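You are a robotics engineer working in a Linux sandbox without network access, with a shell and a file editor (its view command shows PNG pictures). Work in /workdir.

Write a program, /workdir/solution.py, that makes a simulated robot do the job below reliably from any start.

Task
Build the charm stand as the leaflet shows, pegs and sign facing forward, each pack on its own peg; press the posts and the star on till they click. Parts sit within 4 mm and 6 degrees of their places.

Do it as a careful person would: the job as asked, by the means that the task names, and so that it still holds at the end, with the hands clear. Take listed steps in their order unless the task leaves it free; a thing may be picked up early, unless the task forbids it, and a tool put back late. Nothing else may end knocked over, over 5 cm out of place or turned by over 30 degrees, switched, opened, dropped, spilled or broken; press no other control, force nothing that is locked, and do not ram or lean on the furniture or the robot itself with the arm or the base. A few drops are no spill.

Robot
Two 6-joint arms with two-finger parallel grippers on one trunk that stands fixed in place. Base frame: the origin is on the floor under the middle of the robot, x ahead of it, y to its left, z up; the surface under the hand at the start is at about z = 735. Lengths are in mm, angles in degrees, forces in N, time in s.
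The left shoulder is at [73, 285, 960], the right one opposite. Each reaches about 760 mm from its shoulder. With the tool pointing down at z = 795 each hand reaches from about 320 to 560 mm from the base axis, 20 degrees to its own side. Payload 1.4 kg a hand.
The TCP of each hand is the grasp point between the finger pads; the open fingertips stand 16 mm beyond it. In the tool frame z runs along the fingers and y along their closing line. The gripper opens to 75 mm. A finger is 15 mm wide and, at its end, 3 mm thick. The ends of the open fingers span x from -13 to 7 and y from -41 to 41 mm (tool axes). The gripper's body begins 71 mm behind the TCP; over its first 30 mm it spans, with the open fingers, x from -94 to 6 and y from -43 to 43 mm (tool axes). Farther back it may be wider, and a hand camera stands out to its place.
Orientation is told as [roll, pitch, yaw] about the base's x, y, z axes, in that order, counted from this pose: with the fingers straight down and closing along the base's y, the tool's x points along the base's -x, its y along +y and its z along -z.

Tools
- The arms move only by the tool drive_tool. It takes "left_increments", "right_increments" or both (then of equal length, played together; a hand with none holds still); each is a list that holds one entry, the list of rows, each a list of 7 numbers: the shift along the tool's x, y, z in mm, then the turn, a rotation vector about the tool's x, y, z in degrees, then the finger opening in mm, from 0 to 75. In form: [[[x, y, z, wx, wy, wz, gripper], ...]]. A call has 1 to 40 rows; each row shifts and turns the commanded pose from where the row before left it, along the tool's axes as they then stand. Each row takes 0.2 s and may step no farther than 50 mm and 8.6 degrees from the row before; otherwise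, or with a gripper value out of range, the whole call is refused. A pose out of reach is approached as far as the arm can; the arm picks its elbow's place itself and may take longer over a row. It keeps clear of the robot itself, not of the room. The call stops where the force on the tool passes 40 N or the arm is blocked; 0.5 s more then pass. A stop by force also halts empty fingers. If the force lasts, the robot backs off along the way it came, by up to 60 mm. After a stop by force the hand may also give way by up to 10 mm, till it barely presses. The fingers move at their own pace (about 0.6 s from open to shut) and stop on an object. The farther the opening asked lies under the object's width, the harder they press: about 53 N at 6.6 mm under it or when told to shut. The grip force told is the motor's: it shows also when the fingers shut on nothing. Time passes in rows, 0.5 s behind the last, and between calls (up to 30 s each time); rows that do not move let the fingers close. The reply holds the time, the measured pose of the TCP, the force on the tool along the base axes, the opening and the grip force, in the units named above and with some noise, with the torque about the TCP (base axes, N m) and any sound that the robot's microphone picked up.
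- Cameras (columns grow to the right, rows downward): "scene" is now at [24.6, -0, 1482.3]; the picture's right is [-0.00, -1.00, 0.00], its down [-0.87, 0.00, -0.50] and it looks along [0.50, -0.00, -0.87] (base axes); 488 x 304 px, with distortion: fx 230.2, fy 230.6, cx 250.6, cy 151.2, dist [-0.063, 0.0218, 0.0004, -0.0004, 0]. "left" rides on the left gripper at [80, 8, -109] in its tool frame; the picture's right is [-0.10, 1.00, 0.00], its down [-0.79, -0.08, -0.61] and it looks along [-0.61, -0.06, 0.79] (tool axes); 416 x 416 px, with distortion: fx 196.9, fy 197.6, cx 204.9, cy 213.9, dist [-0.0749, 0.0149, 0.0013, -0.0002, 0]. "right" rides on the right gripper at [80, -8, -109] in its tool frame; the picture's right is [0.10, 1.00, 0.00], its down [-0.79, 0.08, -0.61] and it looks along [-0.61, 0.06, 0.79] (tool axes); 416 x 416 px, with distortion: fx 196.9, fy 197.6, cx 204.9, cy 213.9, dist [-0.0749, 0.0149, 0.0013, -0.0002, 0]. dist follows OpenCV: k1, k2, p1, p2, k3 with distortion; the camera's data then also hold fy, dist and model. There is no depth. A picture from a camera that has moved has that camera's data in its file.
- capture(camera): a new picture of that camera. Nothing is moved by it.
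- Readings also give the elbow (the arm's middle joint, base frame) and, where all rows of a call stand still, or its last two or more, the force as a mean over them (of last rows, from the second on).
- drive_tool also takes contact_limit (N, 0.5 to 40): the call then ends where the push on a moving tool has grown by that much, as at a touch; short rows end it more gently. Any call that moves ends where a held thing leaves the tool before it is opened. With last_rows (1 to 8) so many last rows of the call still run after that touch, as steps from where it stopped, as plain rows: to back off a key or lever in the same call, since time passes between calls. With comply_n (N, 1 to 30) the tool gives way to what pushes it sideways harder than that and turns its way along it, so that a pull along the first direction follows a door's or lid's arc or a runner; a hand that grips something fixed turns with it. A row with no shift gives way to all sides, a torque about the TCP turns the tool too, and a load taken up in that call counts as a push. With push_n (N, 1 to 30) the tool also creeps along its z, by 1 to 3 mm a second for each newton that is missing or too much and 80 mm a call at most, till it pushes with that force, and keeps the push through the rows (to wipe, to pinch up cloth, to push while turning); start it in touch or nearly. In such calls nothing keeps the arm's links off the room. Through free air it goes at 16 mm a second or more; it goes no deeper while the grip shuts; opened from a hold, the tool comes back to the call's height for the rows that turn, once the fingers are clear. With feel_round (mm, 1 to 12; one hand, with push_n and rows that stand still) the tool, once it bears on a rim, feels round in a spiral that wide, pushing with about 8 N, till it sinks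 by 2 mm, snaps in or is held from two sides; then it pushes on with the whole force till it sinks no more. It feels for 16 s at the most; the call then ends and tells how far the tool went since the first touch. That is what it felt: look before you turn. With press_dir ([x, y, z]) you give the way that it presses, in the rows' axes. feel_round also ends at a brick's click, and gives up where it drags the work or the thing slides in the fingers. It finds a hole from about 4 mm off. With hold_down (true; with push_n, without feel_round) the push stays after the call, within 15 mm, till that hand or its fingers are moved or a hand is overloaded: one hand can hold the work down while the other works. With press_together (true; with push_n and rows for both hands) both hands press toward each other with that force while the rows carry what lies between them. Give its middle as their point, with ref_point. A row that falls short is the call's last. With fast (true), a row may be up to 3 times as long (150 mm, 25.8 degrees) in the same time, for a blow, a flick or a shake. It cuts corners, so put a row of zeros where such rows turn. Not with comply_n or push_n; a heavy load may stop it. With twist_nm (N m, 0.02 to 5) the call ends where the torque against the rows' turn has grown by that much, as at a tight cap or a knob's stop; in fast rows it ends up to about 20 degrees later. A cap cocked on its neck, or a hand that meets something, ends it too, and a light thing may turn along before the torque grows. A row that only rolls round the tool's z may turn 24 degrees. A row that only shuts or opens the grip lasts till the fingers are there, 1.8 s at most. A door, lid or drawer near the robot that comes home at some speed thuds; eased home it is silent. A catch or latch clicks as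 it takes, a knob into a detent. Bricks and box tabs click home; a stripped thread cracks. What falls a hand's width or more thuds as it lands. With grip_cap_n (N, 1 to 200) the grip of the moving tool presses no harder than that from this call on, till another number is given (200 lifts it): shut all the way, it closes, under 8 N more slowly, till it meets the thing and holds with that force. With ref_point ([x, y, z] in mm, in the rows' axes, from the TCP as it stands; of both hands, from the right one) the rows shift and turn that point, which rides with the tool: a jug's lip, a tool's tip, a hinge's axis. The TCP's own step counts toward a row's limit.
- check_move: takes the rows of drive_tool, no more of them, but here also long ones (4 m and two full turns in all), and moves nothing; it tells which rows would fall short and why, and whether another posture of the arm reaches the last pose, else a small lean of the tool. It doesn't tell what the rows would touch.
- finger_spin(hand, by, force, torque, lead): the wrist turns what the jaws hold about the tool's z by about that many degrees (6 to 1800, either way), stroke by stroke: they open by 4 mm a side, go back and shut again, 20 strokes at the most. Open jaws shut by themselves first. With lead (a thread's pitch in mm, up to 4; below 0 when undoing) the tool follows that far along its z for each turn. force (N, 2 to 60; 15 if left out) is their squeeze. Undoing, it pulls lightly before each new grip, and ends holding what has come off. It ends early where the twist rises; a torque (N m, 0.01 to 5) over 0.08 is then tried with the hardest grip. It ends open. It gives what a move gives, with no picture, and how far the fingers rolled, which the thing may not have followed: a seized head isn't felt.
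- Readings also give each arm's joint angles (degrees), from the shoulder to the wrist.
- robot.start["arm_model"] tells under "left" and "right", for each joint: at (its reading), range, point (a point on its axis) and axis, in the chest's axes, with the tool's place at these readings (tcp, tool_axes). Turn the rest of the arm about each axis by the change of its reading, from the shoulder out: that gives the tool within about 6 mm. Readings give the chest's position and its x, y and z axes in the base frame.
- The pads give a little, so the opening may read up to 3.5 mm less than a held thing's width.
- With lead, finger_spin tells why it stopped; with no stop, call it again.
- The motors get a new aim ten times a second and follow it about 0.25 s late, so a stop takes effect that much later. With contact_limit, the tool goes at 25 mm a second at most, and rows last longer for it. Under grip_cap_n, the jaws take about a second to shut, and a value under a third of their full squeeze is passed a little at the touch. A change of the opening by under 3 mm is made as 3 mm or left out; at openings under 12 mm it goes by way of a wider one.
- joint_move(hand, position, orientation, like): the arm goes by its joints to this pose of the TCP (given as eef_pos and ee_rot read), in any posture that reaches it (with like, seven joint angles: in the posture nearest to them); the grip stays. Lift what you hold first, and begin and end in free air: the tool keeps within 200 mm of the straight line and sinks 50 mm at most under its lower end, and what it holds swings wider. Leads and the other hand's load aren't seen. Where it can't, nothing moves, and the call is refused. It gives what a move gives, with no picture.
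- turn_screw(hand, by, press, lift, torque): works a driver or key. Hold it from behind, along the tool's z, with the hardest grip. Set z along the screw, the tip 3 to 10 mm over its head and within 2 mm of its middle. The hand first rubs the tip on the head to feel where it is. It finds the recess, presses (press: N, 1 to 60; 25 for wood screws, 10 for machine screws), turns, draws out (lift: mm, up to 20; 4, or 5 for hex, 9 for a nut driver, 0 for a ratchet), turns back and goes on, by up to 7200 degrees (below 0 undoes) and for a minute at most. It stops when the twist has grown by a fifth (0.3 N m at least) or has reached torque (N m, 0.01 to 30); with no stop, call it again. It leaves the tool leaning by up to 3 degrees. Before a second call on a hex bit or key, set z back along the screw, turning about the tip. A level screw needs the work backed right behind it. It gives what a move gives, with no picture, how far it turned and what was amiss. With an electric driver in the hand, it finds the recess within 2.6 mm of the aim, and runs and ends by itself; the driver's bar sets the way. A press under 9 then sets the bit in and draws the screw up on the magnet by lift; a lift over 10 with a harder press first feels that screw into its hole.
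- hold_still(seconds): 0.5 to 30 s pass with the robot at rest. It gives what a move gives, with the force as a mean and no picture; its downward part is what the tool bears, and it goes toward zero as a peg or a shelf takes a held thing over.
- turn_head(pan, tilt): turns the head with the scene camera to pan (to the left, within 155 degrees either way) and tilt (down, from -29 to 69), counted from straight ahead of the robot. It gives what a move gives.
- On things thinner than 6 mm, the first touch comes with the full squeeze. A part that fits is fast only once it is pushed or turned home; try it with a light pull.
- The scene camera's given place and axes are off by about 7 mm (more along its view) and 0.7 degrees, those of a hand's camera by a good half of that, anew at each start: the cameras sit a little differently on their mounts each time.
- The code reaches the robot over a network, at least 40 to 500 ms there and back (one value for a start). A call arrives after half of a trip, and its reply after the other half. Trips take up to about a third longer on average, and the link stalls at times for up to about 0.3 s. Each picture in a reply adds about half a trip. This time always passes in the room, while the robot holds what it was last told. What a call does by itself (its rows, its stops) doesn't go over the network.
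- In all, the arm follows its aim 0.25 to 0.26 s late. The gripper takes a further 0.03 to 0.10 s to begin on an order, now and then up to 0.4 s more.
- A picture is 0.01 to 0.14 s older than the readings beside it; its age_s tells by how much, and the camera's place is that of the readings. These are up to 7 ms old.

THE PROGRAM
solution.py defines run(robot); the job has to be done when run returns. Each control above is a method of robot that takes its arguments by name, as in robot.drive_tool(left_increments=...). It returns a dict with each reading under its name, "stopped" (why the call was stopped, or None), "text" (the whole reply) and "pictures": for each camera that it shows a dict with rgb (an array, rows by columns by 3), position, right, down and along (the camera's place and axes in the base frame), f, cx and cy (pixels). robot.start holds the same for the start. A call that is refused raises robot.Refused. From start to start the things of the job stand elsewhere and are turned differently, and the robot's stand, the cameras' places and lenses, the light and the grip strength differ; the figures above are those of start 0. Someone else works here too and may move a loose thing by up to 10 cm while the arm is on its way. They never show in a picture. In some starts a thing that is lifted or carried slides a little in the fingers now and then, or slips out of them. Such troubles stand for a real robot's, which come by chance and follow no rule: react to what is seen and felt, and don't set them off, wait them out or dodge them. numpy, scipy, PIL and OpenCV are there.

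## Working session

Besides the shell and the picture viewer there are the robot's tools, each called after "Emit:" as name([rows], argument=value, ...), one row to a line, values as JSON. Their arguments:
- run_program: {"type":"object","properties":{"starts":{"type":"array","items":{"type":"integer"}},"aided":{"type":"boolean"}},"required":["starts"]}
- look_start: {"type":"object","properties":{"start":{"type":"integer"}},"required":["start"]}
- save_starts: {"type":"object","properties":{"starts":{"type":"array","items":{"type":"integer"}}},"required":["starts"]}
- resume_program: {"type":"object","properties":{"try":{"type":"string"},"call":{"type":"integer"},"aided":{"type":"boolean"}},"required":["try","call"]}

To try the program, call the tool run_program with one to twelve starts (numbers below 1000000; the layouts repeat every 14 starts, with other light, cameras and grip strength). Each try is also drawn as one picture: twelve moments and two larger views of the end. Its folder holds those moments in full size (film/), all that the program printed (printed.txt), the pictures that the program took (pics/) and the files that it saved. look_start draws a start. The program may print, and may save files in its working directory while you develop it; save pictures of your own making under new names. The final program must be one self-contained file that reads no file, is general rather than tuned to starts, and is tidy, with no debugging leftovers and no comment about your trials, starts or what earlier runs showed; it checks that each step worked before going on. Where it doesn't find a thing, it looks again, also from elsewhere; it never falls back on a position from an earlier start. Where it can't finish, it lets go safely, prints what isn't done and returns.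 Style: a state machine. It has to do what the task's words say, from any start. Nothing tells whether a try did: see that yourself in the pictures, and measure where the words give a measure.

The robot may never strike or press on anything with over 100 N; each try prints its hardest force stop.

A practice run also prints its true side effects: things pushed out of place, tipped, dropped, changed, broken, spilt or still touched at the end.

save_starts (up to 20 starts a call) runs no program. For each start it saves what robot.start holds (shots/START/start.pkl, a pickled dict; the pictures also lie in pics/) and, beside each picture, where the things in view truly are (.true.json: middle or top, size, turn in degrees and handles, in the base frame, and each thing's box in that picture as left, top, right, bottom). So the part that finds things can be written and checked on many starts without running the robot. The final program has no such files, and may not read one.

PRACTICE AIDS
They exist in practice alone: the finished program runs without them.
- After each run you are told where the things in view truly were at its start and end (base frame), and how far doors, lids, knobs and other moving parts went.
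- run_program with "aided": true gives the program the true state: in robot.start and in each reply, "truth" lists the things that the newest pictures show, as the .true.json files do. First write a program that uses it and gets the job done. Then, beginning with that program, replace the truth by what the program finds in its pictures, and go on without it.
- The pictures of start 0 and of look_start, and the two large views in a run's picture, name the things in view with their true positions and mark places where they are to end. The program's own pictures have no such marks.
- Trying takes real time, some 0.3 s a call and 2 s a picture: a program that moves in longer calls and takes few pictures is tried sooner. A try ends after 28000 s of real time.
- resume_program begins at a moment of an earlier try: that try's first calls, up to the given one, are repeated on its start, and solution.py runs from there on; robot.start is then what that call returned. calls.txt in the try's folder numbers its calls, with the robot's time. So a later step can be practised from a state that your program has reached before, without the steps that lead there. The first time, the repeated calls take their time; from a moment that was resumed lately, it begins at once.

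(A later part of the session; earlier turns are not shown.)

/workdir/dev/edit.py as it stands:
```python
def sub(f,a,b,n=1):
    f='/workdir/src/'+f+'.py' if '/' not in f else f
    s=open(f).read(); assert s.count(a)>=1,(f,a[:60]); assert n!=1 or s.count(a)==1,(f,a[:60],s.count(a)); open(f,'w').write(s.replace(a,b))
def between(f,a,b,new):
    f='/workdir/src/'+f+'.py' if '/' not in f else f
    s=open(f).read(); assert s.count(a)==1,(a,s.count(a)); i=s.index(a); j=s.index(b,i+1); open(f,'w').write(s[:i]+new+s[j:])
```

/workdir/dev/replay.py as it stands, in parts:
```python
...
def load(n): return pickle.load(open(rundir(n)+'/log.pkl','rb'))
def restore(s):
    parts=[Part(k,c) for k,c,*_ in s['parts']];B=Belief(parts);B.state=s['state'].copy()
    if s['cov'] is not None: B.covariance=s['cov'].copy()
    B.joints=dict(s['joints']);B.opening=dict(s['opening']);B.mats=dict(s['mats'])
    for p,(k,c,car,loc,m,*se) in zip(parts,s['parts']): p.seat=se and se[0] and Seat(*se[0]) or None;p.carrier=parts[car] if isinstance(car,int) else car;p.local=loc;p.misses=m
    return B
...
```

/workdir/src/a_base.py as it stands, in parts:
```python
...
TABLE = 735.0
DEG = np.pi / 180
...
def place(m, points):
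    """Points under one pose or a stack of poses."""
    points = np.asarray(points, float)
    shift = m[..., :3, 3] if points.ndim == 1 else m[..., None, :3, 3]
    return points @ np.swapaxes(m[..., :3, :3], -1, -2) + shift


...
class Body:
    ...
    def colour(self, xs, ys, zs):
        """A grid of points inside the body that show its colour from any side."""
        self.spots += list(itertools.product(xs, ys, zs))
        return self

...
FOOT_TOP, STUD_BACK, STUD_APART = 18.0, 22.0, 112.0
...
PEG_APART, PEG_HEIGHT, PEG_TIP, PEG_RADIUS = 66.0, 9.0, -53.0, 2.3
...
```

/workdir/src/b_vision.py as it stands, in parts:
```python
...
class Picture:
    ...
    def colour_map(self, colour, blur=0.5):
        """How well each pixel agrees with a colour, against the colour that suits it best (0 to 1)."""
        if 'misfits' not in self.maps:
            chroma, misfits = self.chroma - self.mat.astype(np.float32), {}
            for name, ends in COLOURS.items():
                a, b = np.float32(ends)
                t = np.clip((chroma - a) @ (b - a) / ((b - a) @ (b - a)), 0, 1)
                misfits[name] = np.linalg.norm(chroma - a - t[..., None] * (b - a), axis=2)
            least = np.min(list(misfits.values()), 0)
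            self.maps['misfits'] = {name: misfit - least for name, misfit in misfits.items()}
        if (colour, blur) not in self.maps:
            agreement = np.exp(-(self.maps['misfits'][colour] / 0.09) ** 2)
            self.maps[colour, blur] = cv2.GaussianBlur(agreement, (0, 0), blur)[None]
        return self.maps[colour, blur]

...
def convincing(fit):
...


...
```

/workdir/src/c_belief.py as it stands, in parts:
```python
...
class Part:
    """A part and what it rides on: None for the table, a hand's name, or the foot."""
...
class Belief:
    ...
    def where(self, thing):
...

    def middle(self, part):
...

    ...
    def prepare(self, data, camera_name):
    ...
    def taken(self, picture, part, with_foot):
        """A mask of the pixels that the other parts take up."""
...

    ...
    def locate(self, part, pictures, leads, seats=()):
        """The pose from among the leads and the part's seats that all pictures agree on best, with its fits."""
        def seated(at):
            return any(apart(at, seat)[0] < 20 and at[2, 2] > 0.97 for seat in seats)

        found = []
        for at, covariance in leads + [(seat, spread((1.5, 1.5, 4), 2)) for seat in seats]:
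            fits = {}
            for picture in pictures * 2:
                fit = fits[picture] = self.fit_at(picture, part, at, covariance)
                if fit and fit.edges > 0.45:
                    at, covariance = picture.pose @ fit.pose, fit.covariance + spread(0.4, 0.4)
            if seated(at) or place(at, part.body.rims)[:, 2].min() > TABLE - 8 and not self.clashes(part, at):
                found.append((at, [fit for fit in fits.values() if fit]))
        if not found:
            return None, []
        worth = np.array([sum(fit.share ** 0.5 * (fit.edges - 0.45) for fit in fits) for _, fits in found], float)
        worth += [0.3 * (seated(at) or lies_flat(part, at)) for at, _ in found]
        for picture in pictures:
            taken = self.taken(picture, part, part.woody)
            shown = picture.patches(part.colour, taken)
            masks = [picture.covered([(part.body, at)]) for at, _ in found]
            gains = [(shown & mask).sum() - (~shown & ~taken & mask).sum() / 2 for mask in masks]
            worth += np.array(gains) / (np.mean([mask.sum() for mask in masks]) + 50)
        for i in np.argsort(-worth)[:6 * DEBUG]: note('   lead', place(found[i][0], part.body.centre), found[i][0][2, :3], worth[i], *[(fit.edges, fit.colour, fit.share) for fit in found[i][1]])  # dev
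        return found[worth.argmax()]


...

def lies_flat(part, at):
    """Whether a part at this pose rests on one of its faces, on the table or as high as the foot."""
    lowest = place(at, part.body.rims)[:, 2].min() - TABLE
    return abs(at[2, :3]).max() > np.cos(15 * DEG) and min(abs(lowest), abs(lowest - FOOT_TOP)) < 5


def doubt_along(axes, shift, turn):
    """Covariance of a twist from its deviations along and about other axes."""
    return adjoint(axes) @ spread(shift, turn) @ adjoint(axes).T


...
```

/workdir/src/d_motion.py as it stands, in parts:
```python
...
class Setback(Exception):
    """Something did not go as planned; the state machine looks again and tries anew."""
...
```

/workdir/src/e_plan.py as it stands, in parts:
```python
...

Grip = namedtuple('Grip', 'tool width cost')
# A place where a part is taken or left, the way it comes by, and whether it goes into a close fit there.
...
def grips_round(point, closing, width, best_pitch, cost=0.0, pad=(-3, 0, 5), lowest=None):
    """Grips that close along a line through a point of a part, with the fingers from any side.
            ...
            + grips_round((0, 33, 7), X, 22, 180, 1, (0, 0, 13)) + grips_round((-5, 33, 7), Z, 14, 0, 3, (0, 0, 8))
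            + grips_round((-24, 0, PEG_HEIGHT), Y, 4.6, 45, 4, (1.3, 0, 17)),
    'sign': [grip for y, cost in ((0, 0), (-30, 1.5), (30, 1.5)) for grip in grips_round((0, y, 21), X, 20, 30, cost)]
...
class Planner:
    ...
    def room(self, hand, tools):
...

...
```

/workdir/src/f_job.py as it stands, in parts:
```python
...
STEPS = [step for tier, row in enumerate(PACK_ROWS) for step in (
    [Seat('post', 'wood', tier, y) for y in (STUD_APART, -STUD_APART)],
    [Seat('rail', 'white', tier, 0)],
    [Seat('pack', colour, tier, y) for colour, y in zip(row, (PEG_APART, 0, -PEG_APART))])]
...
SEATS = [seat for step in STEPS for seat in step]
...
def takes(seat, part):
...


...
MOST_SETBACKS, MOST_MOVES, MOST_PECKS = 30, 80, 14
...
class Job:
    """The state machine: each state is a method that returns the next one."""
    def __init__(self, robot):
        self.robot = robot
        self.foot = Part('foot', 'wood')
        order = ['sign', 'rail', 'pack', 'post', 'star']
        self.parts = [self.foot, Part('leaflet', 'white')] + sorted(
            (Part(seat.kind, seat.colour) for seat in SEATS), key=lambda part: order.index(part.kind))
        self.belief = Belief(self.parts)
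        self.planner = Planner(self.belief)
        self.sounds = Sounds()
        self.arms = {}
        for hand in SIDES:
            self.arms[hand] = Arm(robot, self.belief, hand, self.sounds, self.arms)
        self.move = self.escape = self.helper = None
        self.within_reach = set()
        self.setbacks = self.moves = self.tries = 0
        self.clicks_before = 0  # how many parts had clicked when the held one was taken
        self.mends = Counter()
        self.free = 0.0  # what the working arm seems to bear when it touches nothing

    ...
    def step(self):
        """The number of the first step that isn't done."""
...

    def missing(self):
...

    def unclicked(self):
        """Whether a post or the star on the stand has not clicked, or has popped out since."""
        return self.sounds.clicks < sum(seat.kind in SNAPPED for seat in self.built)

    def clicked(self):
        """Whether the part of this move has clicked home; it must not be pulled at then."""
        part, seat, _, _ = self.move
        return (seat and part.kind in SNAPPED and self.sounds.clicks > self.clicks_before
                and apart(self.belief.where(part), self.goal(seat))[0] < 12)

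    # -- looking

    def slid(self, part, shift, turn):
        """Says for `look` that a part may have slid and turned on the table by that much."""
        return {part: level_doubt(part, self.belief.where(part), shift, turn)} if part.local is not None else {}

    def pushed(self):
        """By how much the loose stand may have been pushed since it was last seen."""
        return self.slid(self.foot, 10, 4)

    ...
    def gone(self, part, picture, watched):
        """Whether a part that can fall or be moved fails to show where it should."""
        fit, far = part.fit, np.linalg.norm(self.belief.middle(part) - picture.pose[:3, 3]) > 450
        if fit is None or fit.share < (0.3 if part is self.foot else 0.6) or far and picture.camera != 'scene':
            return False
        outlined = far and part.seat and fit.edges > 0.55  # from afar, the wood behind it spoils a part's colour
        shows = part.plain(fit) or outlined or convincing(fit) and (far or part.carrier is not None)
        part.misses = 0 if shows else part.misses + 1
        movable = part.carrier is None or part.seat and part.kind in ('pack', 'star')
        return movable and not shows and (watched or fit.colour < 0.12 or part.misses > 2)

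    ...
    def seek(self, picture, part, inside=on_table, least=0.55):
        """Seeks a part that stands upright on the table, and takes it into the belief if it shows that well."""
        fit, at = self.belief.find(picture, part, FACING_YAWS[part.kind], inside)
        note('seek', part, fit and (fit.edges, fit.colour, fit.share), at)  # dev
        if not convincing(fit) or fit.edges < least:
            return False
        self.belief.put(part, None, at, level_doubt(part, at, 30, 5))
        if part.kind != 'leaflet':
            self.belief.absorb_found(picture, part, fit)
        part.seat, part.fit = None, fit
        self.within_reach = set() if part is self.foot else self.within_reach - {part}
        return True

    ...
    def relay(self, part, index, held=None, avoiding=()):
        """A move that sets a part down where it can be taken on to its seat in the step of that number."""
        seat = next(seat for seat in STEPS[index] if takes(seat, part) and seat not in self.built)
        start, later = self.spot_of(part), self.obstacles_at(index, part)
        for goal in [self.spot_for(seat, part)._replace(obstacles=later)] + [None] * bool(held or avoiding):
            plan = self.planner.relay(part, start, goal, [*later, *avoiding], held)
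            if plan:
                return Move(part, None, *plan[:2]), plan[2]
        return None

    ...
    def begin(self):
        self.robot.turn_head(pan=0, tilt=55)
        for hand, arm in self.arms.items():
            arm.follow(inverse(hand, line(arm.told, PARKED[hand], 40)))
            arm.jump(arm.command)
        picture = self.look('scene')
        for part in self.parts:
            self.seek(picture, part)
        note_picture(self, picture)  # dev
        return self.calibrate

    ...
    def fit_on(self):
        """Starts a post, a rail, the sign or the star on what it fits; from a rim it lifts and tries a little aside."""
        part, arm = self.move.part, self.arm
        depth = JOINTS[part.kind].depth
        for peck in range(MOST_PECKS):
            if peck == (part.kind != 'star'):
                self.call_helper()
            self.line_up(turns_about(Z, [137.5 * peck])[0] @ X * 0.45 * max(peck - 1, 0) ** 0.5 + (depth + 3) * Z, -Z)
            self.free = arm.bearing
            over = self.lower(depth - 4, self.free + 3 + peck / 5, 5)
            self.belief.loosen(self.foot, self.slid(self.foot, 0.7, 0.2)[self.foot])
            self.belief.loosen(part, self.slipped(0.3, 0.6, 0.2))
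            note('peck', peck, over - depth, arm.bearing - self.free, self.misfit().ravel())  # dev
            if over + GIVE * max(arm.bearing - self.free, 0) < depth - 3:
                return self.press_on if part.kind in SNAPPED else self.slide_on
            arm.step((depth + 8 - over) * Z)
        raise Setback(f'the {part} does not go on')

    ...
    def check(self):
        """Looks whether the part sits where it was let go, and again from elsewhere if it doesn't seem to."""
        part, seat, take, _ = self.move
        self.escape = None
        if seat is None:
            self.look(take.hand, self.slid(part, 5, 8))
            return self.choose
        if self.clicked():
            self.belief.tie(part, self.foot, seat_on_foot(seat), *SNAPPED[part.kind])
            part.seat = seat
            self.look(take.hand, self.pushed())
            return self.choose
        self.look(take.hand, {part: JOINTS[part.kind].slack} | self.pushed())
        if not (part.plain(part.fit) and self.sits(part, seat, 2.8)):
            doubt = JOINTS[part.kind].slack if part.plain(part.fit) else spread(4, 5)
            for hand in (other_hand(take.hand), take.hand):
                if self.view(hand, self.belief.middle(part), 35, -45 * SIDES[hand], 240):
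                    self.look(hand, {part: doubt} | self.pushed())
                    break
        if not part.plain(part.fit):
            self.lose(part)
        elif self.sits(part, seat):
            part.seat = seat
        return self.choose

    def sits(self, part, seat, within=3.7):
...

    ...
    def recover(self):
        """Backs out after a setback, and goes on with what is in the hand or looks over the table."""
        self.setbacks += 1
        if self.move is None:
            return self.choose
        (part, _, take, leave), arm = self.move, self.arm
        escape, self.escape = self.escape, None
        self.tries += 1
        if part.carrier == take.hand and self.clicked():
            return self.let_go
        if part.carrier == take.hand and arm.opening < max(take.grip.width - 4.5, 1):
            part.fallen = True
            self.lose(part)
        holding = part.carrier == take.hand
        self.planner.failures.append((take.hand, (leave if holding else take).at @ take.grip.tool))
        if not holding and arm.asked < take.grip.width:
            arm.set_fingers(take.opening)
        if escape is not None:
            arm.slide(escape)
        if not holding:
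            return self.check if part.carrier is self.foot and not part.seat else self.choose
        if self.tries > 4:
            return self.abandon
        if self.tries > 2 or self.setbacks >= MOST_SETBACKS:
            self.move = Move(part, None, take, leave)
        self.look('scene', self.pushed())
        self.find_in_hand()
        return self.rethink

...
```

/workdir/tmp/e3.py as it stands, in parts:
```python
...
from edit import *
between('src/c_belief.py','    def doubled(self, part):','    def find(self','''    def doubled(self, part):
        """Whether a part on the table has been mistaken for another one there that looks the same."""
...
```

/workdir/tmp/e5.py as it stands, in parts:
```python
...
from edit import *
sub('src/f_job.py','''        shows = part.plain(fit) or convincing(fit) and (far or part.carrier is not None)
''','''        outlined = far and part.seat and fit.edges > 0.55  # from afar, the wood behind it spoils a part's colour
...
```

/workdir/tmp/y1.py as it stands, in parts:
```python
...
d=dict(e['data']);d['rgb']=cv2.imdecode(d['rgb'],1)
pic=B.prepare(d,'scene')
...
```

View /workdir/tmp/a.png

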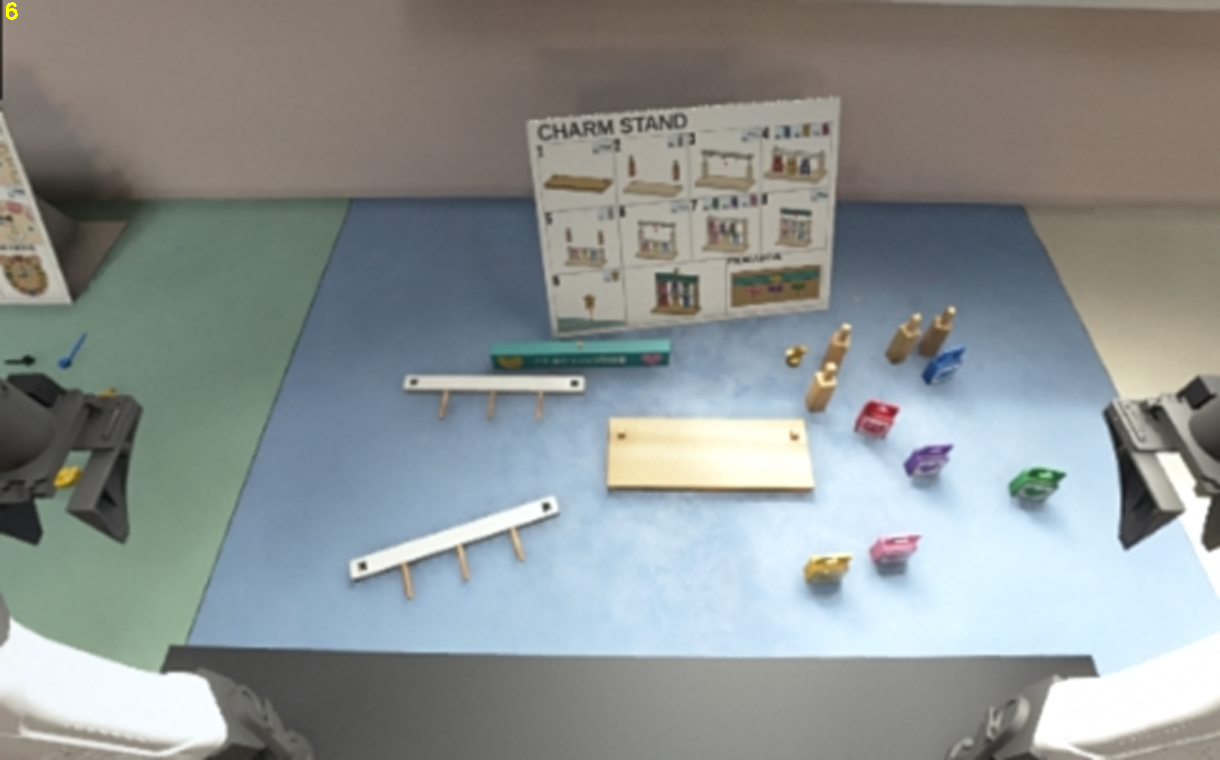

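```bash
cd /workdir; cat >> tmp/y1.py <<'E'
rgb=d['rgb']
print(rgb[170:196:5,248:325:12])
print((pic.chroma-pic.mat)[172:196:6,248:325:12])
E
python3 tmp/y1.py | tail -70 | tr -d '\n' | sed 's/  */ /g' | cut -c1-2500; echo; cat tmp/u1.py; ls runs | tail -30 | tr '\n' ' '; cat dev/show.sh
```

```text
 [[177 148 102] [240 224 178] [246 234 192] [253 248 218] [255 254 231] [255 255 237] [255 249 218]] [[243 230 186] [251 241 206] [252 244 212] [255 255 233] [255 255 239] [255 255 237] [255 252 227]] [[241 223 176] [247 234 191] [251 241 203] [254 253 228] [255 255 245] [255 255 248] [255 255 251]] [[242 224 176] [246 230 186] [248 236 194] [254 246 214] [255 255 232] [255 255 236] [255 254 240]] [[ 97 89 72] [ 97 89 70] [116 105 82] [143 122 89] [135 121 93] [132 118 90] [154 135 107]]][[[ 0.21 -0.34] [ 0.16 -0.27] [ 0.15 -0.22] [ 0.11 -0.17] [ 0.11 -0.15] [ 0.11 -0.16] [ 0.12 -0.19]] [[ 0.18 -0.3 ] [ 0.16 -0.26] [ 0.15 -0.24] [ 0.12 -0.2 ] [ 0.12 -0.18] [ 0.11 -0.18] [ 0.13 -0.21]] [[ 0.18 -0.31] [ 0.16 -0.26] [ 0.15 -0.23] [ 0.11 -0.17] [ 0.11 -0.11] [ 0.11 -0.11] [ 0.11 -0.1 ]] [[ 0.18 -0.31] [ 0.17 -0.29] [ 0.16 -0.27] [ 0.14 -0.21] [ 0.11 -0.17] [ 0.11 -0.16] [ 0.11 -0.14]]]

import sys,time;sys.path.insert(0,'/workdir/tmp');sys.path.insert(0,'/workdir/dev')
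from replay import *
def job_from(run,call):
    L={e['call']:e for e in load(run) if e['kind']=='pic'}
    e=L[call];B=restore(e['after'] if e['after']['cov'] is not None else {**e['after'],'cov':e['before']['cov']})
    J=Job.__new__(Job);J.belief=B;J.parts=B.parts;J.foot=B.foot;J.planner=Planner(B);J.within_reach=set();J.moves=0;J.setbacks=0
    return J
if __name__=='__main__':
    J=job_from('22:17',488);B=J.belief
    p=[p for p in B.parts if p.colour=='pink'][0];p.fallen=True
    print(B.where(p))
    t=time.time();spot=J.spot_of(p);print(spot.way)
    for a in J.planner.accesses(p,[spot],8): print(a.hand,a.grip.width,a.cost,(a.at@a.grip.tool)[:3,2],(a.at@a.grip.tool)[:3,3])
    print(J.relay(p,J.step()),time.time()-t)
026_start0 027_start28 027_start32 027_start35 027_start41 028_start44 028_start47 028_start52 028_start54 029_start0 030_start57 030_start59 030_start62 030_start64 030_start65 030_start67 031_start70 031_start73 031_start74 031_start77 031_start81 031_start83 032_start84 032_start88 033_start85 033_start87 033_start89 033_start91 033_start95 033_start97 #!/bin/bash
# dev/show.sh RUN START from to [pattern]
awk -v a=${3:-0} -v b=${4:-99999} '$1>=a && $1<=b' runs/$(printf %03d $1)_start$2/out.txt | grep -E "${5:-move|SETBACK|LOST|rethink|reply|REFUSED|FORCED|seek|peck|real|Error}" | grep -v -E "'snap'}|reply ..stops so|STATE rethink" | sed -E 's/ open[0-9]* back\[[^]]*\]//g; s/\[ +/[/g; s/  +/ /g; s/\. / /g; s/\.\]/]/g; s/^([0-9]+) [0-9]+ /\1 /; s/the commanded pose is now the measured one//; s/pitch/p/g; s/yaw/y/g; s/right/R/g; s/left/L/g' | cut -c1-${W:-150}
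```

Emit:
save_starts(starts=[34,36,37,38,40,42,43,45,46,48,49,50,51,53,55,56,58,60,61,63])

```text
shots/34: start.pkl, pics/000_scene.true.json, pics/000_right.true.json, pics/000_left.true.json
shots/36: start.pkl, pics/000_scene.true.json, pics/000_right.true.json, pics/000_left.true.json
shots/37: start.pkl, pics/000_scene.true.json, pics/000_right.true.json, pics/000_left.true.json
shots/38: start.pkl, pics/000_scene.true.json, pics/000_right.true.json, pics/000_left.true.json
shots/40: start.pkl, pics/000_scene.true.json, pics/000_right.true.json, pics/000_left.true.json
shots/42: start.pkl, pics/000_scene.true.json, pics/000_right.true.json, pics/000_left.true.json
shots/43: start.pkl, pics/000_scene.true.json, pics/000_right.true.json, pics/000_left.true.json
shots/45: start.pkl, pics/000_scene.true.json, pics/000_right.true.json, pics/000_left.true.json
shots/46: start.pkl, pics/000_scene.true.json, pics/000_right.true.json, pics/000_left.true.json
shots/48: start.pkl, pics/000_scene.true.json, pics/000_right.true.json, pics/000_left.true.json
shots/49: start.pkl, pics/000_scene.true.json, pics/000_right.true.json, pics/000_left.true.json
shots/50: start.pkl, pics/000_scene.true.json, pics/000_right.true.json, pics/000_left.true.json
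shots/51: start.pkl, pics/000_scene.true.json, pics/000_right.true.json, pics/000_left.true.json
shots/53: start.pkl, pics/000_scene.true.json, pics/000_right.true.json, pics/000_left.true.json
shots/55: start.pkl, pics/000_scene.true.json, pics/000_right.true.json, pics/000_left.true.json
shots/56: start.pkl, pics/000_scene.true.json, pics/000_right.true.json, pics/000_left.true.json
shots/58: start.pkl, pics/000_scene.true.json, pics/000_right.true.json, pics/000_left.true.json
shots/60: start.pkl, pics/000_scene.true.json, pics/000_right.true.json, pics/000_left.true.json
shots/61: start.pkl, pics/000_scene.true.json, pics/000_right.true.json, pics/000_left.true.json
shots/63: start.pkl, pics/000_scene.true.json, pics/000_right.true.json, pics/000_left.true.json
```

```bash
cd /workdir; grep -l "shots" tmp/*.py dev/*.py; ls shots | wc -l; python3 -c "
import json;d=json.load(open('shots/34/pics/000_scene.true.json'));print(type(d));print(str(d)[:900])"
```

```text
tmp/fing.py
tmp/fing3.py
tmp/t.py
tmp/t2.py
tmp/t3.py
tmp/t4.py
tmp/t4b.py
dev/kin0.py
dev/vis0.py
54
<class 'dict'>
{'time_s': 0.0, 'things': [{'name': 'peg rail', 'centre': [286.0, 187.0, 742.0], 'size': [250.0, 64.0, 14.0], 'yaw': -79.0, 'tilt': 0, 'foot_top_z': [735.0, 749.0], 'box': [160, 173, 232, 202]}, {'name': 'red bear pack', 'centre': [554.0, -218.0, 768.0], 'size': [40.0, 18.0, 66.0], 'yaw': -77.0, 'tilt': 0, 'foot_top_z': [735.0, 801.0], 'box': [297, 115, 311, 129]}, {'name': 'yellow bear pack', 'centre': [519.0, -138.0, 768.0], 'size': [40.0, 18.0, 66.0], 'yaw': -93.0, 'tilt': 0, 'foot_top_z': [735.0, 801.0], 'box': [279, 124, 291, 136]}, {'name': 'blue bear pack', 'centre': [477.0, -408.0, 768.0], 'size': [40.0, 18.0, 66.0], 'yaw': -51.0, 'tilt': 0, 'foot_top_z': [735.0, 801.0], 'box': [348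, 134, 361, 145]}, {'name': 'peg rail', 'centre': [399.0, 323.0, 742.0], 'size': [250.0, 64.0, 14.0], 'yaw': -91.0, 'tilt': 0, 'foot_top_z': [735.0, 749.0], 'box': [143, 152, 198, 169]}, {'name': 'pink
```

```bash
cd /workdir; cat > /tmp/e1.py <<'E'
import sys;sys.path.insert(0,'dev')
from edit import *
sub('src/b_vision.py',"""        \"\"\"How well each pixel agrees with a colour, against the colour that suits it best (0 to 1).\"\"\"""",
"""        \"\"\"How well each pixel agrees with a colour, or with 'one or another', against the best colour (0 to 1).\"\"\"""")
sub('src/b_vision.py',"""            agreement = np.exp(-(self.maps['misfits'][colour] / 0.09) ** 2)
            self.maps[colour, blur] = cv2.GaussianBlur(agreement, (0, 0), blur)[None]""",
"""            misfit = np.min([self.maps['misfits'][name] for name in colour.split(' or ')], 0)
            self.maps[colour, blur] = cv2.GaussianBlur(np.exp(-(misfit / 0.09) ** 2), (0, 0), blur)[None]""")
sub('src/f_job.py',"""Part('foot', 'wood')
""","""Part('foot', 'wood or white')  # glare may bleach it
""")
E
python3 /tmp/e1.py; cat > tmp/y2.py <<'E'
import sys,pickle,json,glob,time;sys.path[:0]=['/workdir/src']
import builtins;builtins.note=lambda *a:None
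from f_job import *
import f_job
np.set_printoptions(precision=0,suppress=True,linewidth=200)
class R: pass
for s in eval(sys.argv[1]):
    try: st=pickle.load(open(f'shots/{s}/start.pkl','rb'))
    except FileNotFoundError: continue
    r=R();r.start=st
    J=Job(r);B=J.belief
    tr=json.load(open(f'shots/{s}/pics/000_scene.true.json'))['things']
    pic=B.prepare(st['pictures']['scene'],'scene')
    t=time.time()
    for p in sorted(J.parts,key=lambda p:p.kind!='leaflet'): J.seek(pic,p)
    out=[];
    for p in J.parts:
        if p.kind=='leaflet': out.append('leaf %s'%(p.fit and round(p.fit.edges,2)));continue
        key={'foot':'foot','post':'post','rail':'rail','sign':'sign','star':'star'}.get(p.kind,p.colour)
        c=[np.array(x['centre']) for x in tr if key in x['name']]
        if p.local is None: out.append(f'{p}:missing({len(c)})');continue
        d=min([np.linalg.norm((x-B.middle(p))[:2]) for x in c],default=999)
        if p.kind=='foot': out.append('foot %.2f %.2f %.2f d%.0f'%(*p.fit[2:],d))
        elif d>30: out.append(f'{p}:WRONG {d:.0f} {p.fit.edges:.2f}')
    print(s,*out,'%.0fs'%(time.time()-t),flush=True)
E
python3 -c "
import json;print([x['name'] for x in json.load(open('shots/34/pics/000_scene.true.json'))['things']])"; (python3 tmp/y2.py "range(0,32)" > tmp/y2a.txt 2>&1 &) ; python3 tmp/y2.py "range(32,64)"; sleep 20; cat tmp/y2a.txt
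```

```text
['peg rail', 'red bear pack', 'yellow bear pack', 'blue bear pack', 'peg rail', 'pink heart pack', 'purple heart pack', 'green heart pack', 'header sign', 'square post', 'square post', 'square post', 'square post', 'star topper', 'stand foot']
32 foot 0.94 1.00 1.00 d1 leaf 0.82 blue pack:missing(1) 30s
33 foot:missing(1) leaf None sign:missing(1) rail:missing(2) rail:missing(2) 28s
34 foot:missing(1) leaf 0.69 sign:missing(1) rail:missing(2) blue pack:missing(1) green pack:missing(1) post:missing(4) post:missing(4) star:missing(1) 22s
36 foot 0.56 1.00 0.55 d412 leaf None sign:missing(1) rail:missing(2) yellow pack:missing(1) blue pack:missing(1) post:missing(4) star:missing(1) 23s
37 foot:missing(1) leaf None sign:missing(1) rail:missing(2) blue pack:missing(1) purple pack:missing(1) green pack:missing(1) post:missing(4) 21s
38 foot:missing(1) leaf None sign:missing(1) rail:WRONG 293 0.55 rail:missing(2) blue pack:missing(1) post:missing(4) post:missing(4) star:WRONG 303 0.56 31s
40 foot 0.92 1.00 1.00 d9 leaf 0.87 blue pack:missing(1) 35s
42 foot 0.70 0.84 0.53 d28 leaf 0.63 sign:missing(1) rail:missing(2) blue pack:missing(1) post:WRONG 56 0.59 star:missing(1) 24s
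43 foot:missing(1) leaf None sign:missing(1) rail:WRONG 568 0.56 blue pack:missing(1) green pack:missing(1) post:missing(4) 30s
45 foot 0.91 1.00 1.00 d999 leaf 0.73 42s
46 foot 0.93 1.00 1.00 d2 leaf 0.79 blue pack:missing(1) post:WRONG 39 0.64 post:missing(4) 30s
48 foot:missing(1) leaf 0.58 sign:missing(1) rail:missing(2) blue pack:missing(1) post:missing(4) star:missing(1) 23s
49 foot 0.66 0.79 0.60 d44 leaf 0.84 sign:missing(1) rail:missing(2) rail:missing(2) yellow pack:missing(1) blue pack:missing(1) purple pack:missing(1) green pack:missing(1) post:missing(4) post:missing(4) star:WRONG 236 0.56 22s
50 foot:missing(1) leaf None sign:missing(1) rail:missing(2) blue pack:missing(1) post:missing(4) 34s
51 foot 0.61 1.00 0.43 d649 leaf None sign:missing(1) rail:missing(2) rail:missing(2) blue pack:missing(1) green pack:missing(1) star:missing(1) 26s
53 foot:missing(1) leaf 0.89 sign:missing(1) rail:WRONG 391 0.56 blue pack:missing(1) post:missing(4) post:missing(4) post:missing(4) star:missing(1) 32s
55 foot:missing(1) leaf 0.66 sign:missing(1) rail:missing(2) star:missing(1) 36s
56 foot:missing(1) leaf None sign:missing(1) rail:WRONG 311 0.62 rail:missing(2) blue pack:missing(1) post:missing(4) post:missing(4) 35s
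58 foot:missing(1) leaf 0.58 sign:missing(1) rail:missing(2) rail:missing(2) blue pack:missing(1) post:missing(4) 29s
Still running in the background as job /tmp/bash_jobs.1000/fb568f9d6942 (pid 11959).
```

```bash
cd /workdir; pkill -f tmp/y2.py; cat > tmp/y3.py <<'E'
import sys,glob;sys.path[:0]=['/workdir/dev','/workdir/tmp']
from u1 import *
import builtins
from f_job import *
import f_job
f_job.note=lambda *a:None
np.set_printoptions(precision=0,suppress=True,linewidth=200)
runs=sorted(glob.glob('runs/02[5-9]*')+glob.glob('runs/03*'))[int(sys.argv[1])::2]
for r in runs:
    key=f"{int(r[5:8])}:{r.split('start')[1]}"
    try: e=[e for e in load(key) if e['kind']=='pic'][0]
    except Exception as x: continue
    if e['call']>8: continue
    B=restore(e['before']);J=Job.__new__(Job);J.belief=B;J.parts=B.parts;J.foot=B.foot;J.within_reach=set()
    B.foot.colour='wood or white'
    d=dict(e['data']);d['rgb']=cv2.imdecode(d['rgb'],1)
    pic=B.prepare(d,'scene');o=[]
    for p in B.parts[1::-1]:
        ok=J.seek(pic,p)
        o.append(f"{p} {ok and B.where(p)[:2,3]} {ok and '%.2f %.2f %.2f'%p.fit[2:]}")
    print(key,*o,flush=True)
E
export OMP_NUM_THREADS=1 OPENBLAS_NUM_THREADS=1; (timeout 400 python3 tmp/y3.py 0 > tmp/y2a.txt 2>&1 &) ; timeout 400 python3 tmp/y3.py 1; sleep 10; cat tmp/y2a.txt
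```

```text
25:29 leaflet [668. -89.] 0.90 0.91 1.00 foot [ 432. -100.] 0.93 1.00 1.00
25:35 leaflet [704. -70.] 0.76 0.92 1.00 foot [481.  44.] 0.91 1.00 1.00
25:41 leaflet [744. 139.] 0.89 0.92 1.00 foot [497.  -4.] 0.94 1.00 1.00
27:28 leaflet [716. -17.] 0.88 0.92 1.00 foot [437. -91.] 0.92 1.00 1.00
27:35 leaflet [704. -70.] 0.76 0.92 1.00 foot [481.  44.] 0.91 1.00 1.00
28:44 leaflet [641. -12.] 0.90 0.90 1.00 foot [424.  -4.] 0.94 1.00 1.00
28:52 leaflet [ 666. -161.] 0.89 0.90 1.00 foot [ 421. -109.] 0.93 1.00 1.00
30:59 leaflet [731. -12.] 0.75 0.95 1.00 foot [449.  15.] 0.87 1.00 1.00
30:64 leaflet [734. -47.] 0.87 0.89 1.00 foot [493. -55.] 0.94 1.00 1.00
30:67 leaflet [ 688. -222.] 0.91 0.93 1.00 foot [430. -99.] 0.91 1.00 1.00
31:73 leaflet [676. -39.] 0.89 0.88 1.00 foot [425.   7.] 0.94 1.00 1.00
31:77 leaflet [688. -58.] 0.90 0.87 1.00 foot [484.  51.] 0.92 1.00 1.00
31:83 leaflet [748. 164.] 0.75 0.91 1.00 foot [482.   9.] 0.94 1.00 1.00
32:88 leaflet [691.  -4.] 0.89 0.94 1.00 foot [448.   5.] 0.93 0.98 1.00
33:87 leaflet [694. -33.] 0.84 0.92 1.00 foot [431.   6.] 0.93 1.00 1.00
33:91 leaflet [690. -58.] 0.89 0.90 1.00 foot [478.  51.] 0.92 1.00 1.00
33:97 leaflet [719. 164.] 0.89 0.93 1.00 foot [481.  16.] 0.92 1.00 1.00
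25:28 leaflet [716. -17.] 0.88 0.91 1.00 foot [436. -91.] 0.92 1.00 1.00
25:32 leaflet [681. -15.] 0.82 0.89 1.00 foot [433.   2.] 0.93 1.00 1.00
25:39 leaflet [ 701. -221.] 0.84 0.90 1.00 foot [436. -94.] 0.93 1.00 1.00
27:32 leaflet [681. -15.] 0.82 0.89 1.00 foot [433.   2.] 0.93 1.00 1.00
27:41 leaflet [744. 140.] 0.89 0.92 1.00 foot [497.  -4.] 0.94 1.00 1.00
28:47 leaflet [709.  66.] 0.90 0.90 1.00 foot [479. -47.] 0.92 1.00 1.00
28:54 leaflet [ 647. -165.] 0.88 0.93 1.00 foot [ 441. -101.] 0.93 1.00 1.00
30:57 leaflet [666. -82.] 0.89 0.92 1.00 foot [435. -90.] 0.93 1.00 1.00
30:62 leaflet [734.  85.] 0.87 0.93 1.00 foot [444.   3.] 0.92 1.00 1.00
30:65 leaflet [735.  50.] 0.74 0.95 1.00 foot [439. -10.] 0.91 1.00 1.00
31:70 leaflet [741.  -1.] 0.76 0.93 1.00 foot [437. -84.] 0.93 1.00 1.00
31:74 leaflet [668.   6.] 0.89 0.94 1.00 foot [428.  14.] 0.92 1.00 1.00
31:81 leaflet [ 719. -229.] 0.73 0.95 1.00 foot [440. -97.] 0.92 1.00 1.00
32:84 leaflet [714. -19.] 0.93 0.95 1.00 foot [432. -95.] 0.92 1.00 1.00
33:85 leaflet [673. -94.] 0.79 0.95 1.00 foot [ 432. -105.] 0.90 1.00 1.00
33:89 leaflet [736.  64.] 0.90 0.90 1.00 foot [498. -48.] 0.93 1.00 1.00
33:95 leaflet [ 708. -214.] 0.89 0.93 1.00 foot [443. -87.] 0.92 1.00 1.00
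```

```bash
cd /workdir; W=170 dev/show.sh 33 89 400 800 "move|SETBACK|LOST|inspect|rethink|pop|closed|sits" | head -70
```

```text
402 closed 4.40
418 move rail rail1@0 <L w4.6 at[451 337 781] p-44 y89 c4.0> <L w4.6 at[485 -50 921] p45 y0 c5.6>
425 closed 3.60
442 SETBACK one end of the rail does not go on
443 reply {'heard': 'pop'}
445 rethink rail rail1@0 <L w4.6 at[484 -51 924] p44 y-9 c6.9>
479 sits rail 20.05 [-0 -1.7 -9 ] [-5.6 0.2 -0 ]
482 sits rail 20.00 [-0.1 -1.7 -8.9] [-5.6 0.1 -0.1]
569 move rail rail1@0 <R w22 at[520 -87 914] p24 y89 c0.0> <R w22 at[520 -88 919] p30 y89 c0.4>
579 reply {'heard': 'pop'}
579 closed 21.20
611 sits rail 50.02 [0.5 0.1 -21.7] [-14.6 -0.4 -0.4]
614 sits rail 44.31 [0.9 2.7 -21.3] [-11.8 -1.9 -0.5]
691 move rail rail1@0 <R w22 at[518 -78 905] p17 y90 c0.0> <R w22 at[518 -86 919] p29 y89 c0.4>
703 closed 21.00
726 sits rail 44.99 [0.3 0.1 -19.8] [-13 0.3 -0.5]
729 sits rail 41.67 [0.4 0.8 -19.1] [-11.6 -1.9 -0.3]
730 move rail rail1@0 <R w22 at[519 -82 906] p18 y90 c0.0> <R w22 at[520 -87 918] p29 y89 c0.4>
742 closed 20.80
775 sits rail 45.40 [0.9 0 -18.1] [-14 0.7 -0.6]
778 sits rail 42.71 [1 0.5 -20.3] [-11.5 -3.6 -0.1]
779 move rail rail1@0 <R w22 at[520 -82 905] p18 y91 c0.0> <R w22 at[520 -87 918] p29 y89 c0.4>
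783 move rail rail1@0 <R w22 at[519 -77 905] p17 y90 c0.0> <R w22 at[520 -87 918] p29 y89 c0.4>
793 closed 21.20
```

```bash
cd /workdir; sed -n 88,152p src/e_plan.py
```

```text
                if part not in without] + [(PLATFORM, np.eye(4))]

    def arm_obstacles(self, hand):
        belief = self.belief
        return [(gripper_body(hand, belief.opening[hand]), belief.where(hand)),
                (belief.links(hand, 45).done(), np.eye(4))]

    def room(self, hand, tools):
        return joint_room(self.belief.joints_for(hand, tools, rough=True))

    def clearance(self, hand, tools, opening, obstacles, enough=15.0):
        """The least gap that the gripper and the forearm leave to the obstacles."""
        gripper = gripper_body(hand, opening)
        joints = self.belief.joints_for(hand, tools, rough=True)
        bones = self.belief.bones(hand, joints).swapaxes(0, 1)
        forearm = np.r_[np.linspace(bones[2], bones[3], 6), bones[4:]].reshape(-1, 3)
        least = gap(gripper, forward(hand, joints).tool, TRUNKS[hand], np.eye(4), enough)
        for body, at in obstacles:
            if least < 0:
                break
            least = min(gap(gripper, tools, body, at, least), body.distance(place(inv(at), forearm)).min() - 50)
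        return least

    @staticmethod
    def headroom(hand, tools):
        """The fingertips' height over the table, or that of the housing and the camera less a margin."""
        corners = gripper_body(hand, 30).corners
        fingers, rest = ((tools[..., 2, :3] @ np.vstack(some).T).min(-1) for some in (corners[:6], corners[6:]))
        return np.minimum(fingers, rest - 5) + tools[..., 2, 3] - TABLE

    def strain(self, hand, tools, fitted=False):
        """A cost for tool poses near the arm's limits or like one that failed; infinite for those out of reach."""
        tools = np.reshape(tools, (-1, 4, 4))
        costs, clear = np.full(len(tools), np.inf), self.headroom(hand, tools) > 2
        if not clear.any():
            return costs
        tools = tools[clear]
        joints = self.belief.joints_for(hand, tools, rough=True)
        room = joint_room(joints)
        cost = np.maximum(12 - room, 0) / 5
        for failed in (tool for name, tool in self.failures if name == hand):
            cost += 1.5 * ((np.linalg.norm(tools[:, :3, 3] - failed[:3, 3], axis=1) < 25)
                           & ((tools[:, :3, :3] * failed[:3, :3]).sum((1, 2)) > 1 + 2 * np.cos(12 * DEG)))
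        if fitted:
            # The soft wrist pushes along the line from itself to the fingers, and a straight elbow steps coarsely.
            push = unit(tools[:, :3, 3] - self.belief.posture(hand, joints).points[:, 3])
            cost += 12 * (1 + push[:, 2]) + np.maximum(1 / np.sin(np.clip(joints[:, 2] - 14, 5, 90) * DEG) - 1.4, 0)
        costs[clear] = np.where(room > 2, cost, np.inf)
        return costs

    def access(self, hand, part, grip, spot):
        """How a grip on a part can be taken or given up at a spot; None if it can't."""
        tool = spot.at @ grip.tool
        carried = line(tool, pose(spot.way) @ tool, 15)
        strain = self.strain(hand, tool, spot.fitted)[0]
        if np.isinf(strain) or self.room(hand, carried).min() < 1:
            return None
        loaded = self.clearance(hand, carried, grip.width, spot.obstacles)
        if loaded < 3:
            return None
        best = None
        for spare, (along, up) in itertools.product((20, 12, 8), ((40, 15), (0, 45), (45, 0))):
            back, opening = up * Z - along * tool[:3, 2], min(grip.width + spare, 75)
            empty = line(tool, pose(back) @ tool, 12)
            if self.room(hand, empty).min() < 1 or gap(gripper_body(hand, opening), empty, part.body, spot.at, 2) < 1:
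```

```bash
cd /workdir; cp -r src tmp/src_033; cat > /tmp/e2.py <<'E'
import sys;sys.path.insert(0,'dev')
from edit import *
# leaflet first, foot only when clear
sub('src/f_job.py',"""        for part in self.parts:
            self.seek(picture, part)
        note_picture""","""        for part in sorted(self.parts, key=lambda part: part.kind != 'leaflet'):  # its drawings look like parts
            self.seek(picture, part)
        note_picture""")
sub('src/f_job.py',"""        if not convincing(fit) or fit.edges < least:
            return False""","""        if not convincing(fit) or fit.edges < least + 0.15 * (part is self.foot):
            return False""")
# (a)
sub('src/c_belief.py',"""        worth += [0.3 * (seated(at) or lies_flat(part, at)) for at, _ in found]""",
"""        worth += [0.4 if seated(at) else likeliness(part, at) for at, _ in found]""")
between('src/c_belief.py',"def lies_flat","def doubt_along",'''def likeliness(part, at):
    """A bonus for resting on a face, on the table or as high as the foot, and upright unless the part has fallen."""
    lowest = place(at, part.body.rims)[:, 2].min() - TABLE
    tilt = np.arccos(min(abs(at[2, :3]).max(), 1)) / DEG
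    if tilt > 15 or min(abs(lowest), abs(lowest - FOOT_TOP)) > 5:
        return 0
    return 0.25 + 0.15 * np.exp(-(tilt / 5) ** 2) + 0.2 * (at[2, 2] > 0.9 and not part.fallen)


''')
# (b)
sub('src/f_job.py',"""        movable = part.carrier is None or part.seat and part.kind in ('pack', 'star')
""","""        shaken = self.sounds.pops and self.unclicked()
        movable = part.carrier is None or part.seat and (part.kind in ('pack', 'star') or shaken)
""")
# (c)
sub('src/f_job.py',"""    # -- looking
""",'''    def undermined(self):
        """Whether something that was built has popped out or gone since the held part was taken."""
        return self.sounds.clicks < self.clicks_before or self.move.seat not in STEPS[self.step()]

    # -- looking
''')
sub('src/f_job.py',"""        for peck in range(MOST_PECKS):
""","""        for peck in range(MOST_PECKS):
            if self.undermined():
                raise Setback('something on the stand has come loose')
""")
sub('src/f_job.py',"""        if self.tries > 2 or self.setbacks >= MOST_SETBACKS:""","""        if self.tries > 2 or self.setbacks >= MOST_SETBACKS or self.undermined():""")
# (d)
sub('src/e_plan.py',"""Grip = namedtuple('Grip', 'tool width cost')""","""Grip = namedtuple('Grip', 'tool width cost firm', defaults=[True])  # only a firm grip serves for a close fit""")
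sub('src/e_plan.py',"""            + grips_round((-24, 0, PEG_HEIGHT), Y, 4.6, 45, 4, (1.3, 0, 17)),""",
"""            + [grip._replace(firm=False) for depth, cost in ((13, 3.5), (17, 4.5))
               for grip in grips_round((-24, 0, PEG_HEIGHT), Y, 4.6, 45, cost, (1.3, 0, depth))],""")
sub('src/e_plan.py',"""        if np.isinf(strain) or self.room(hand, carried).min() < 1:""","""        if np.isinf(strain) or self.room(hand, carried).min() < 1 or spot.fitted and not grip.firm:""")
# (e)
sub('src/f_job.py',"""        elif self.sits(part, seat):
            part.seat = seat
        return self.choose""","""        elif self.sits(part, seat):
            part.seat = seat
        self.setbacks += not part.seat
        return self.choose""")
E
python3 /tmp/e2.py; cat dev/edit.py; grep -n "lies_flat" src/*.py dev/*.py; python3 dev/build.py; grep -n "def likeliness" -A 14 src/c_belief.py
```

```text
def sub(f,a,b,n=1):
    f='/workdir/src/'+f+'.py' if '/' not in f else f
    s=open(f).read(); assert s.count(a)>=1,(f,a[:60]); assert n!=1 or s.count(a)==1,(f,a[:60],s.count(a)); open(f,'w').write(s.replace(a,b))
def between(f,a,b,new):
    f='/workdir/src/'+f+'.py' if '/' not in f else f
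    s=open(f).read(); assert s.count(a)==1,(a,s.count(a)); i=s.index(a); j=s.index(b,i+1); open(f,'w').write(s[:i]+new+s[j:])
2725 lines
447:def likeliness(part, at):
448-    """A bonus for resting on a face, on the table or as high as the foot, and upright unless the part has fallen."""
449-    lowest = place(at, part.body.rims)[:, 2].min() - TABLE
450-    tilt = np.arccos(min(abs(at[2, :3]).max(), 1)) / DEG
451-    if tilt > 15 or min(abs(lowest), abs(lowest - FOOT_TOP)) > 5:
452-        return 0
453-    return 0.25 + 0.15 * np.exp(-(tilt / 5) ** 2) + 0.2 * (at[2, 2] > 0.9 and not part.fallen)
454-
455-
456-def doubt_along(axes, shift, turn):
457-    """Covariance of a twist from its deviations along and about other axes."""
458-    return adjoint(axes) @ spread(shift, turn) @ adjoint(axes).T
459-
460-
461-def level_doubt(part, at, shift, turn, height=0.1):
```

```bash
cd /workdir; cat > /tmp/e3.py <<'E'
import sys;sys.path.insert(0,'dev')
from edit import *
sub('src/f_job.py',"""        seat = next(seat for seat in STEPS[index] if takes(seat, part) and seat not in self.built)
        start, later""","""        seat = next(seat for seat in STEPS[index] + SEATS if takes(seat, part) and seat not in self.built)
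        start, later""")
E
python3 /tmp/e3.py; python3 dev/build.py; export OMP_NUM_THREADS=1 OPENBLAS_NUM_THREADS=1; (timeout 500 python3 tmp/t4.py "range(0,7)" > tmp/y2a.txt 2>&1 &) ; timeout 500 python3 tmp/t4.py "range(7,14)" | cut -c1-200; sleep 15; cut -c1-200 tmp/y2a.txt
```

```text
2725 lines
7 70s built 14 missing [] RELAY yellow pack@0 l w40 p37 y-15 c0.1>[ 330. -135.] -59 c0.1 | RELAY star@0 l w8 p37 y-64 c0.2>[330.  45.] -40 c0.2 | RELAY red pack@5 r w40 p14 y-4 c1.0>[ 330. -135.] -59 
8 54s built 14 missing [] sign l w5 p45 y-5 c3.3>c5.1
9 55s built 14 missing [] sign l w5 p52 y26 c3.1>c4.5
10 56s built 14 missing [] RELAY yellow pack@5 r w40 p0 y35 c1.2>[ 285. -180.] -59 c1.2 | sign l w5 p52 y-4 c3.1>c5.3
11 51s built 14 missing [] RELAY star@0 r w8 p29 y75 c1.3>[ 600. -135.] -40 c0.0 | RELAY green pack@10 r w40 p0 y26 c1.2>[ 285. -360.] -59 c1.2 | RELAY pink pack@11 r w18 p22 y-76 c1.1>[ 330. -315.] 4
12 31s built 14 missing [] RELAY star@0 r w32 p30 y-14 c0.5>[555. -90.] 0 c0.5
13 58s built 14 missing [] RELAY star@0 r w32 p45 y14 c2.0>[330. -90.] -40 c1.0 | sign l w5 p37 y11 c3.6>c4.7
0 101s built 14 missing [] RELAY red pack@4 r w18 p22 y89 c1.2>[ 510. -360.] 0 c1.1 | RELAY yellow pack@5 r w40 p7 y-8 c1.4>[ 285. -225.] -59 c1.4 | RELAY green pack@11 r w40 p0 y4 c1.2>[ 285. -405.] 
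1 67s built 14 missing [] RELAY yellow pack@5 r w40 p0 y4 c1.4>[ 285. -180.] -59 c1.2 | RELAY pink pack@11 r w18 p22 y-85 c1.1>[ 330. -315.] 40 c1.1
2 73s built 14 missing [] RELAY red pack@4 r w40 p7 y-2 c1.6>[285. -90.] -59 c0.9 | RELAY yellow pack@5 r w40 p7 y-6 c0.9>[ 285. -225.] -59 c0.9
3 73s built 14 missing [] RELAY star@0 l w8 p45 y-65 c0.5>[285. -90.] -59 c0.5 | RELAY yellow pack@5 r w40 p7 y8 c0.9>[ 285. -180.] -59 c0.9
4 71s built 14 missing [] RELAY star@0 r w8 p37 y64 c0.2>[285.  45.] 59 c0.3 | RELAY yellow pack@5 r w18 p22 y86 c1.1>[ 465. -270.] -59 c1.1 | RELAY pink pack@11 r w40 p0 y-14 c1.2>[ 285. -225.] -59 c
```

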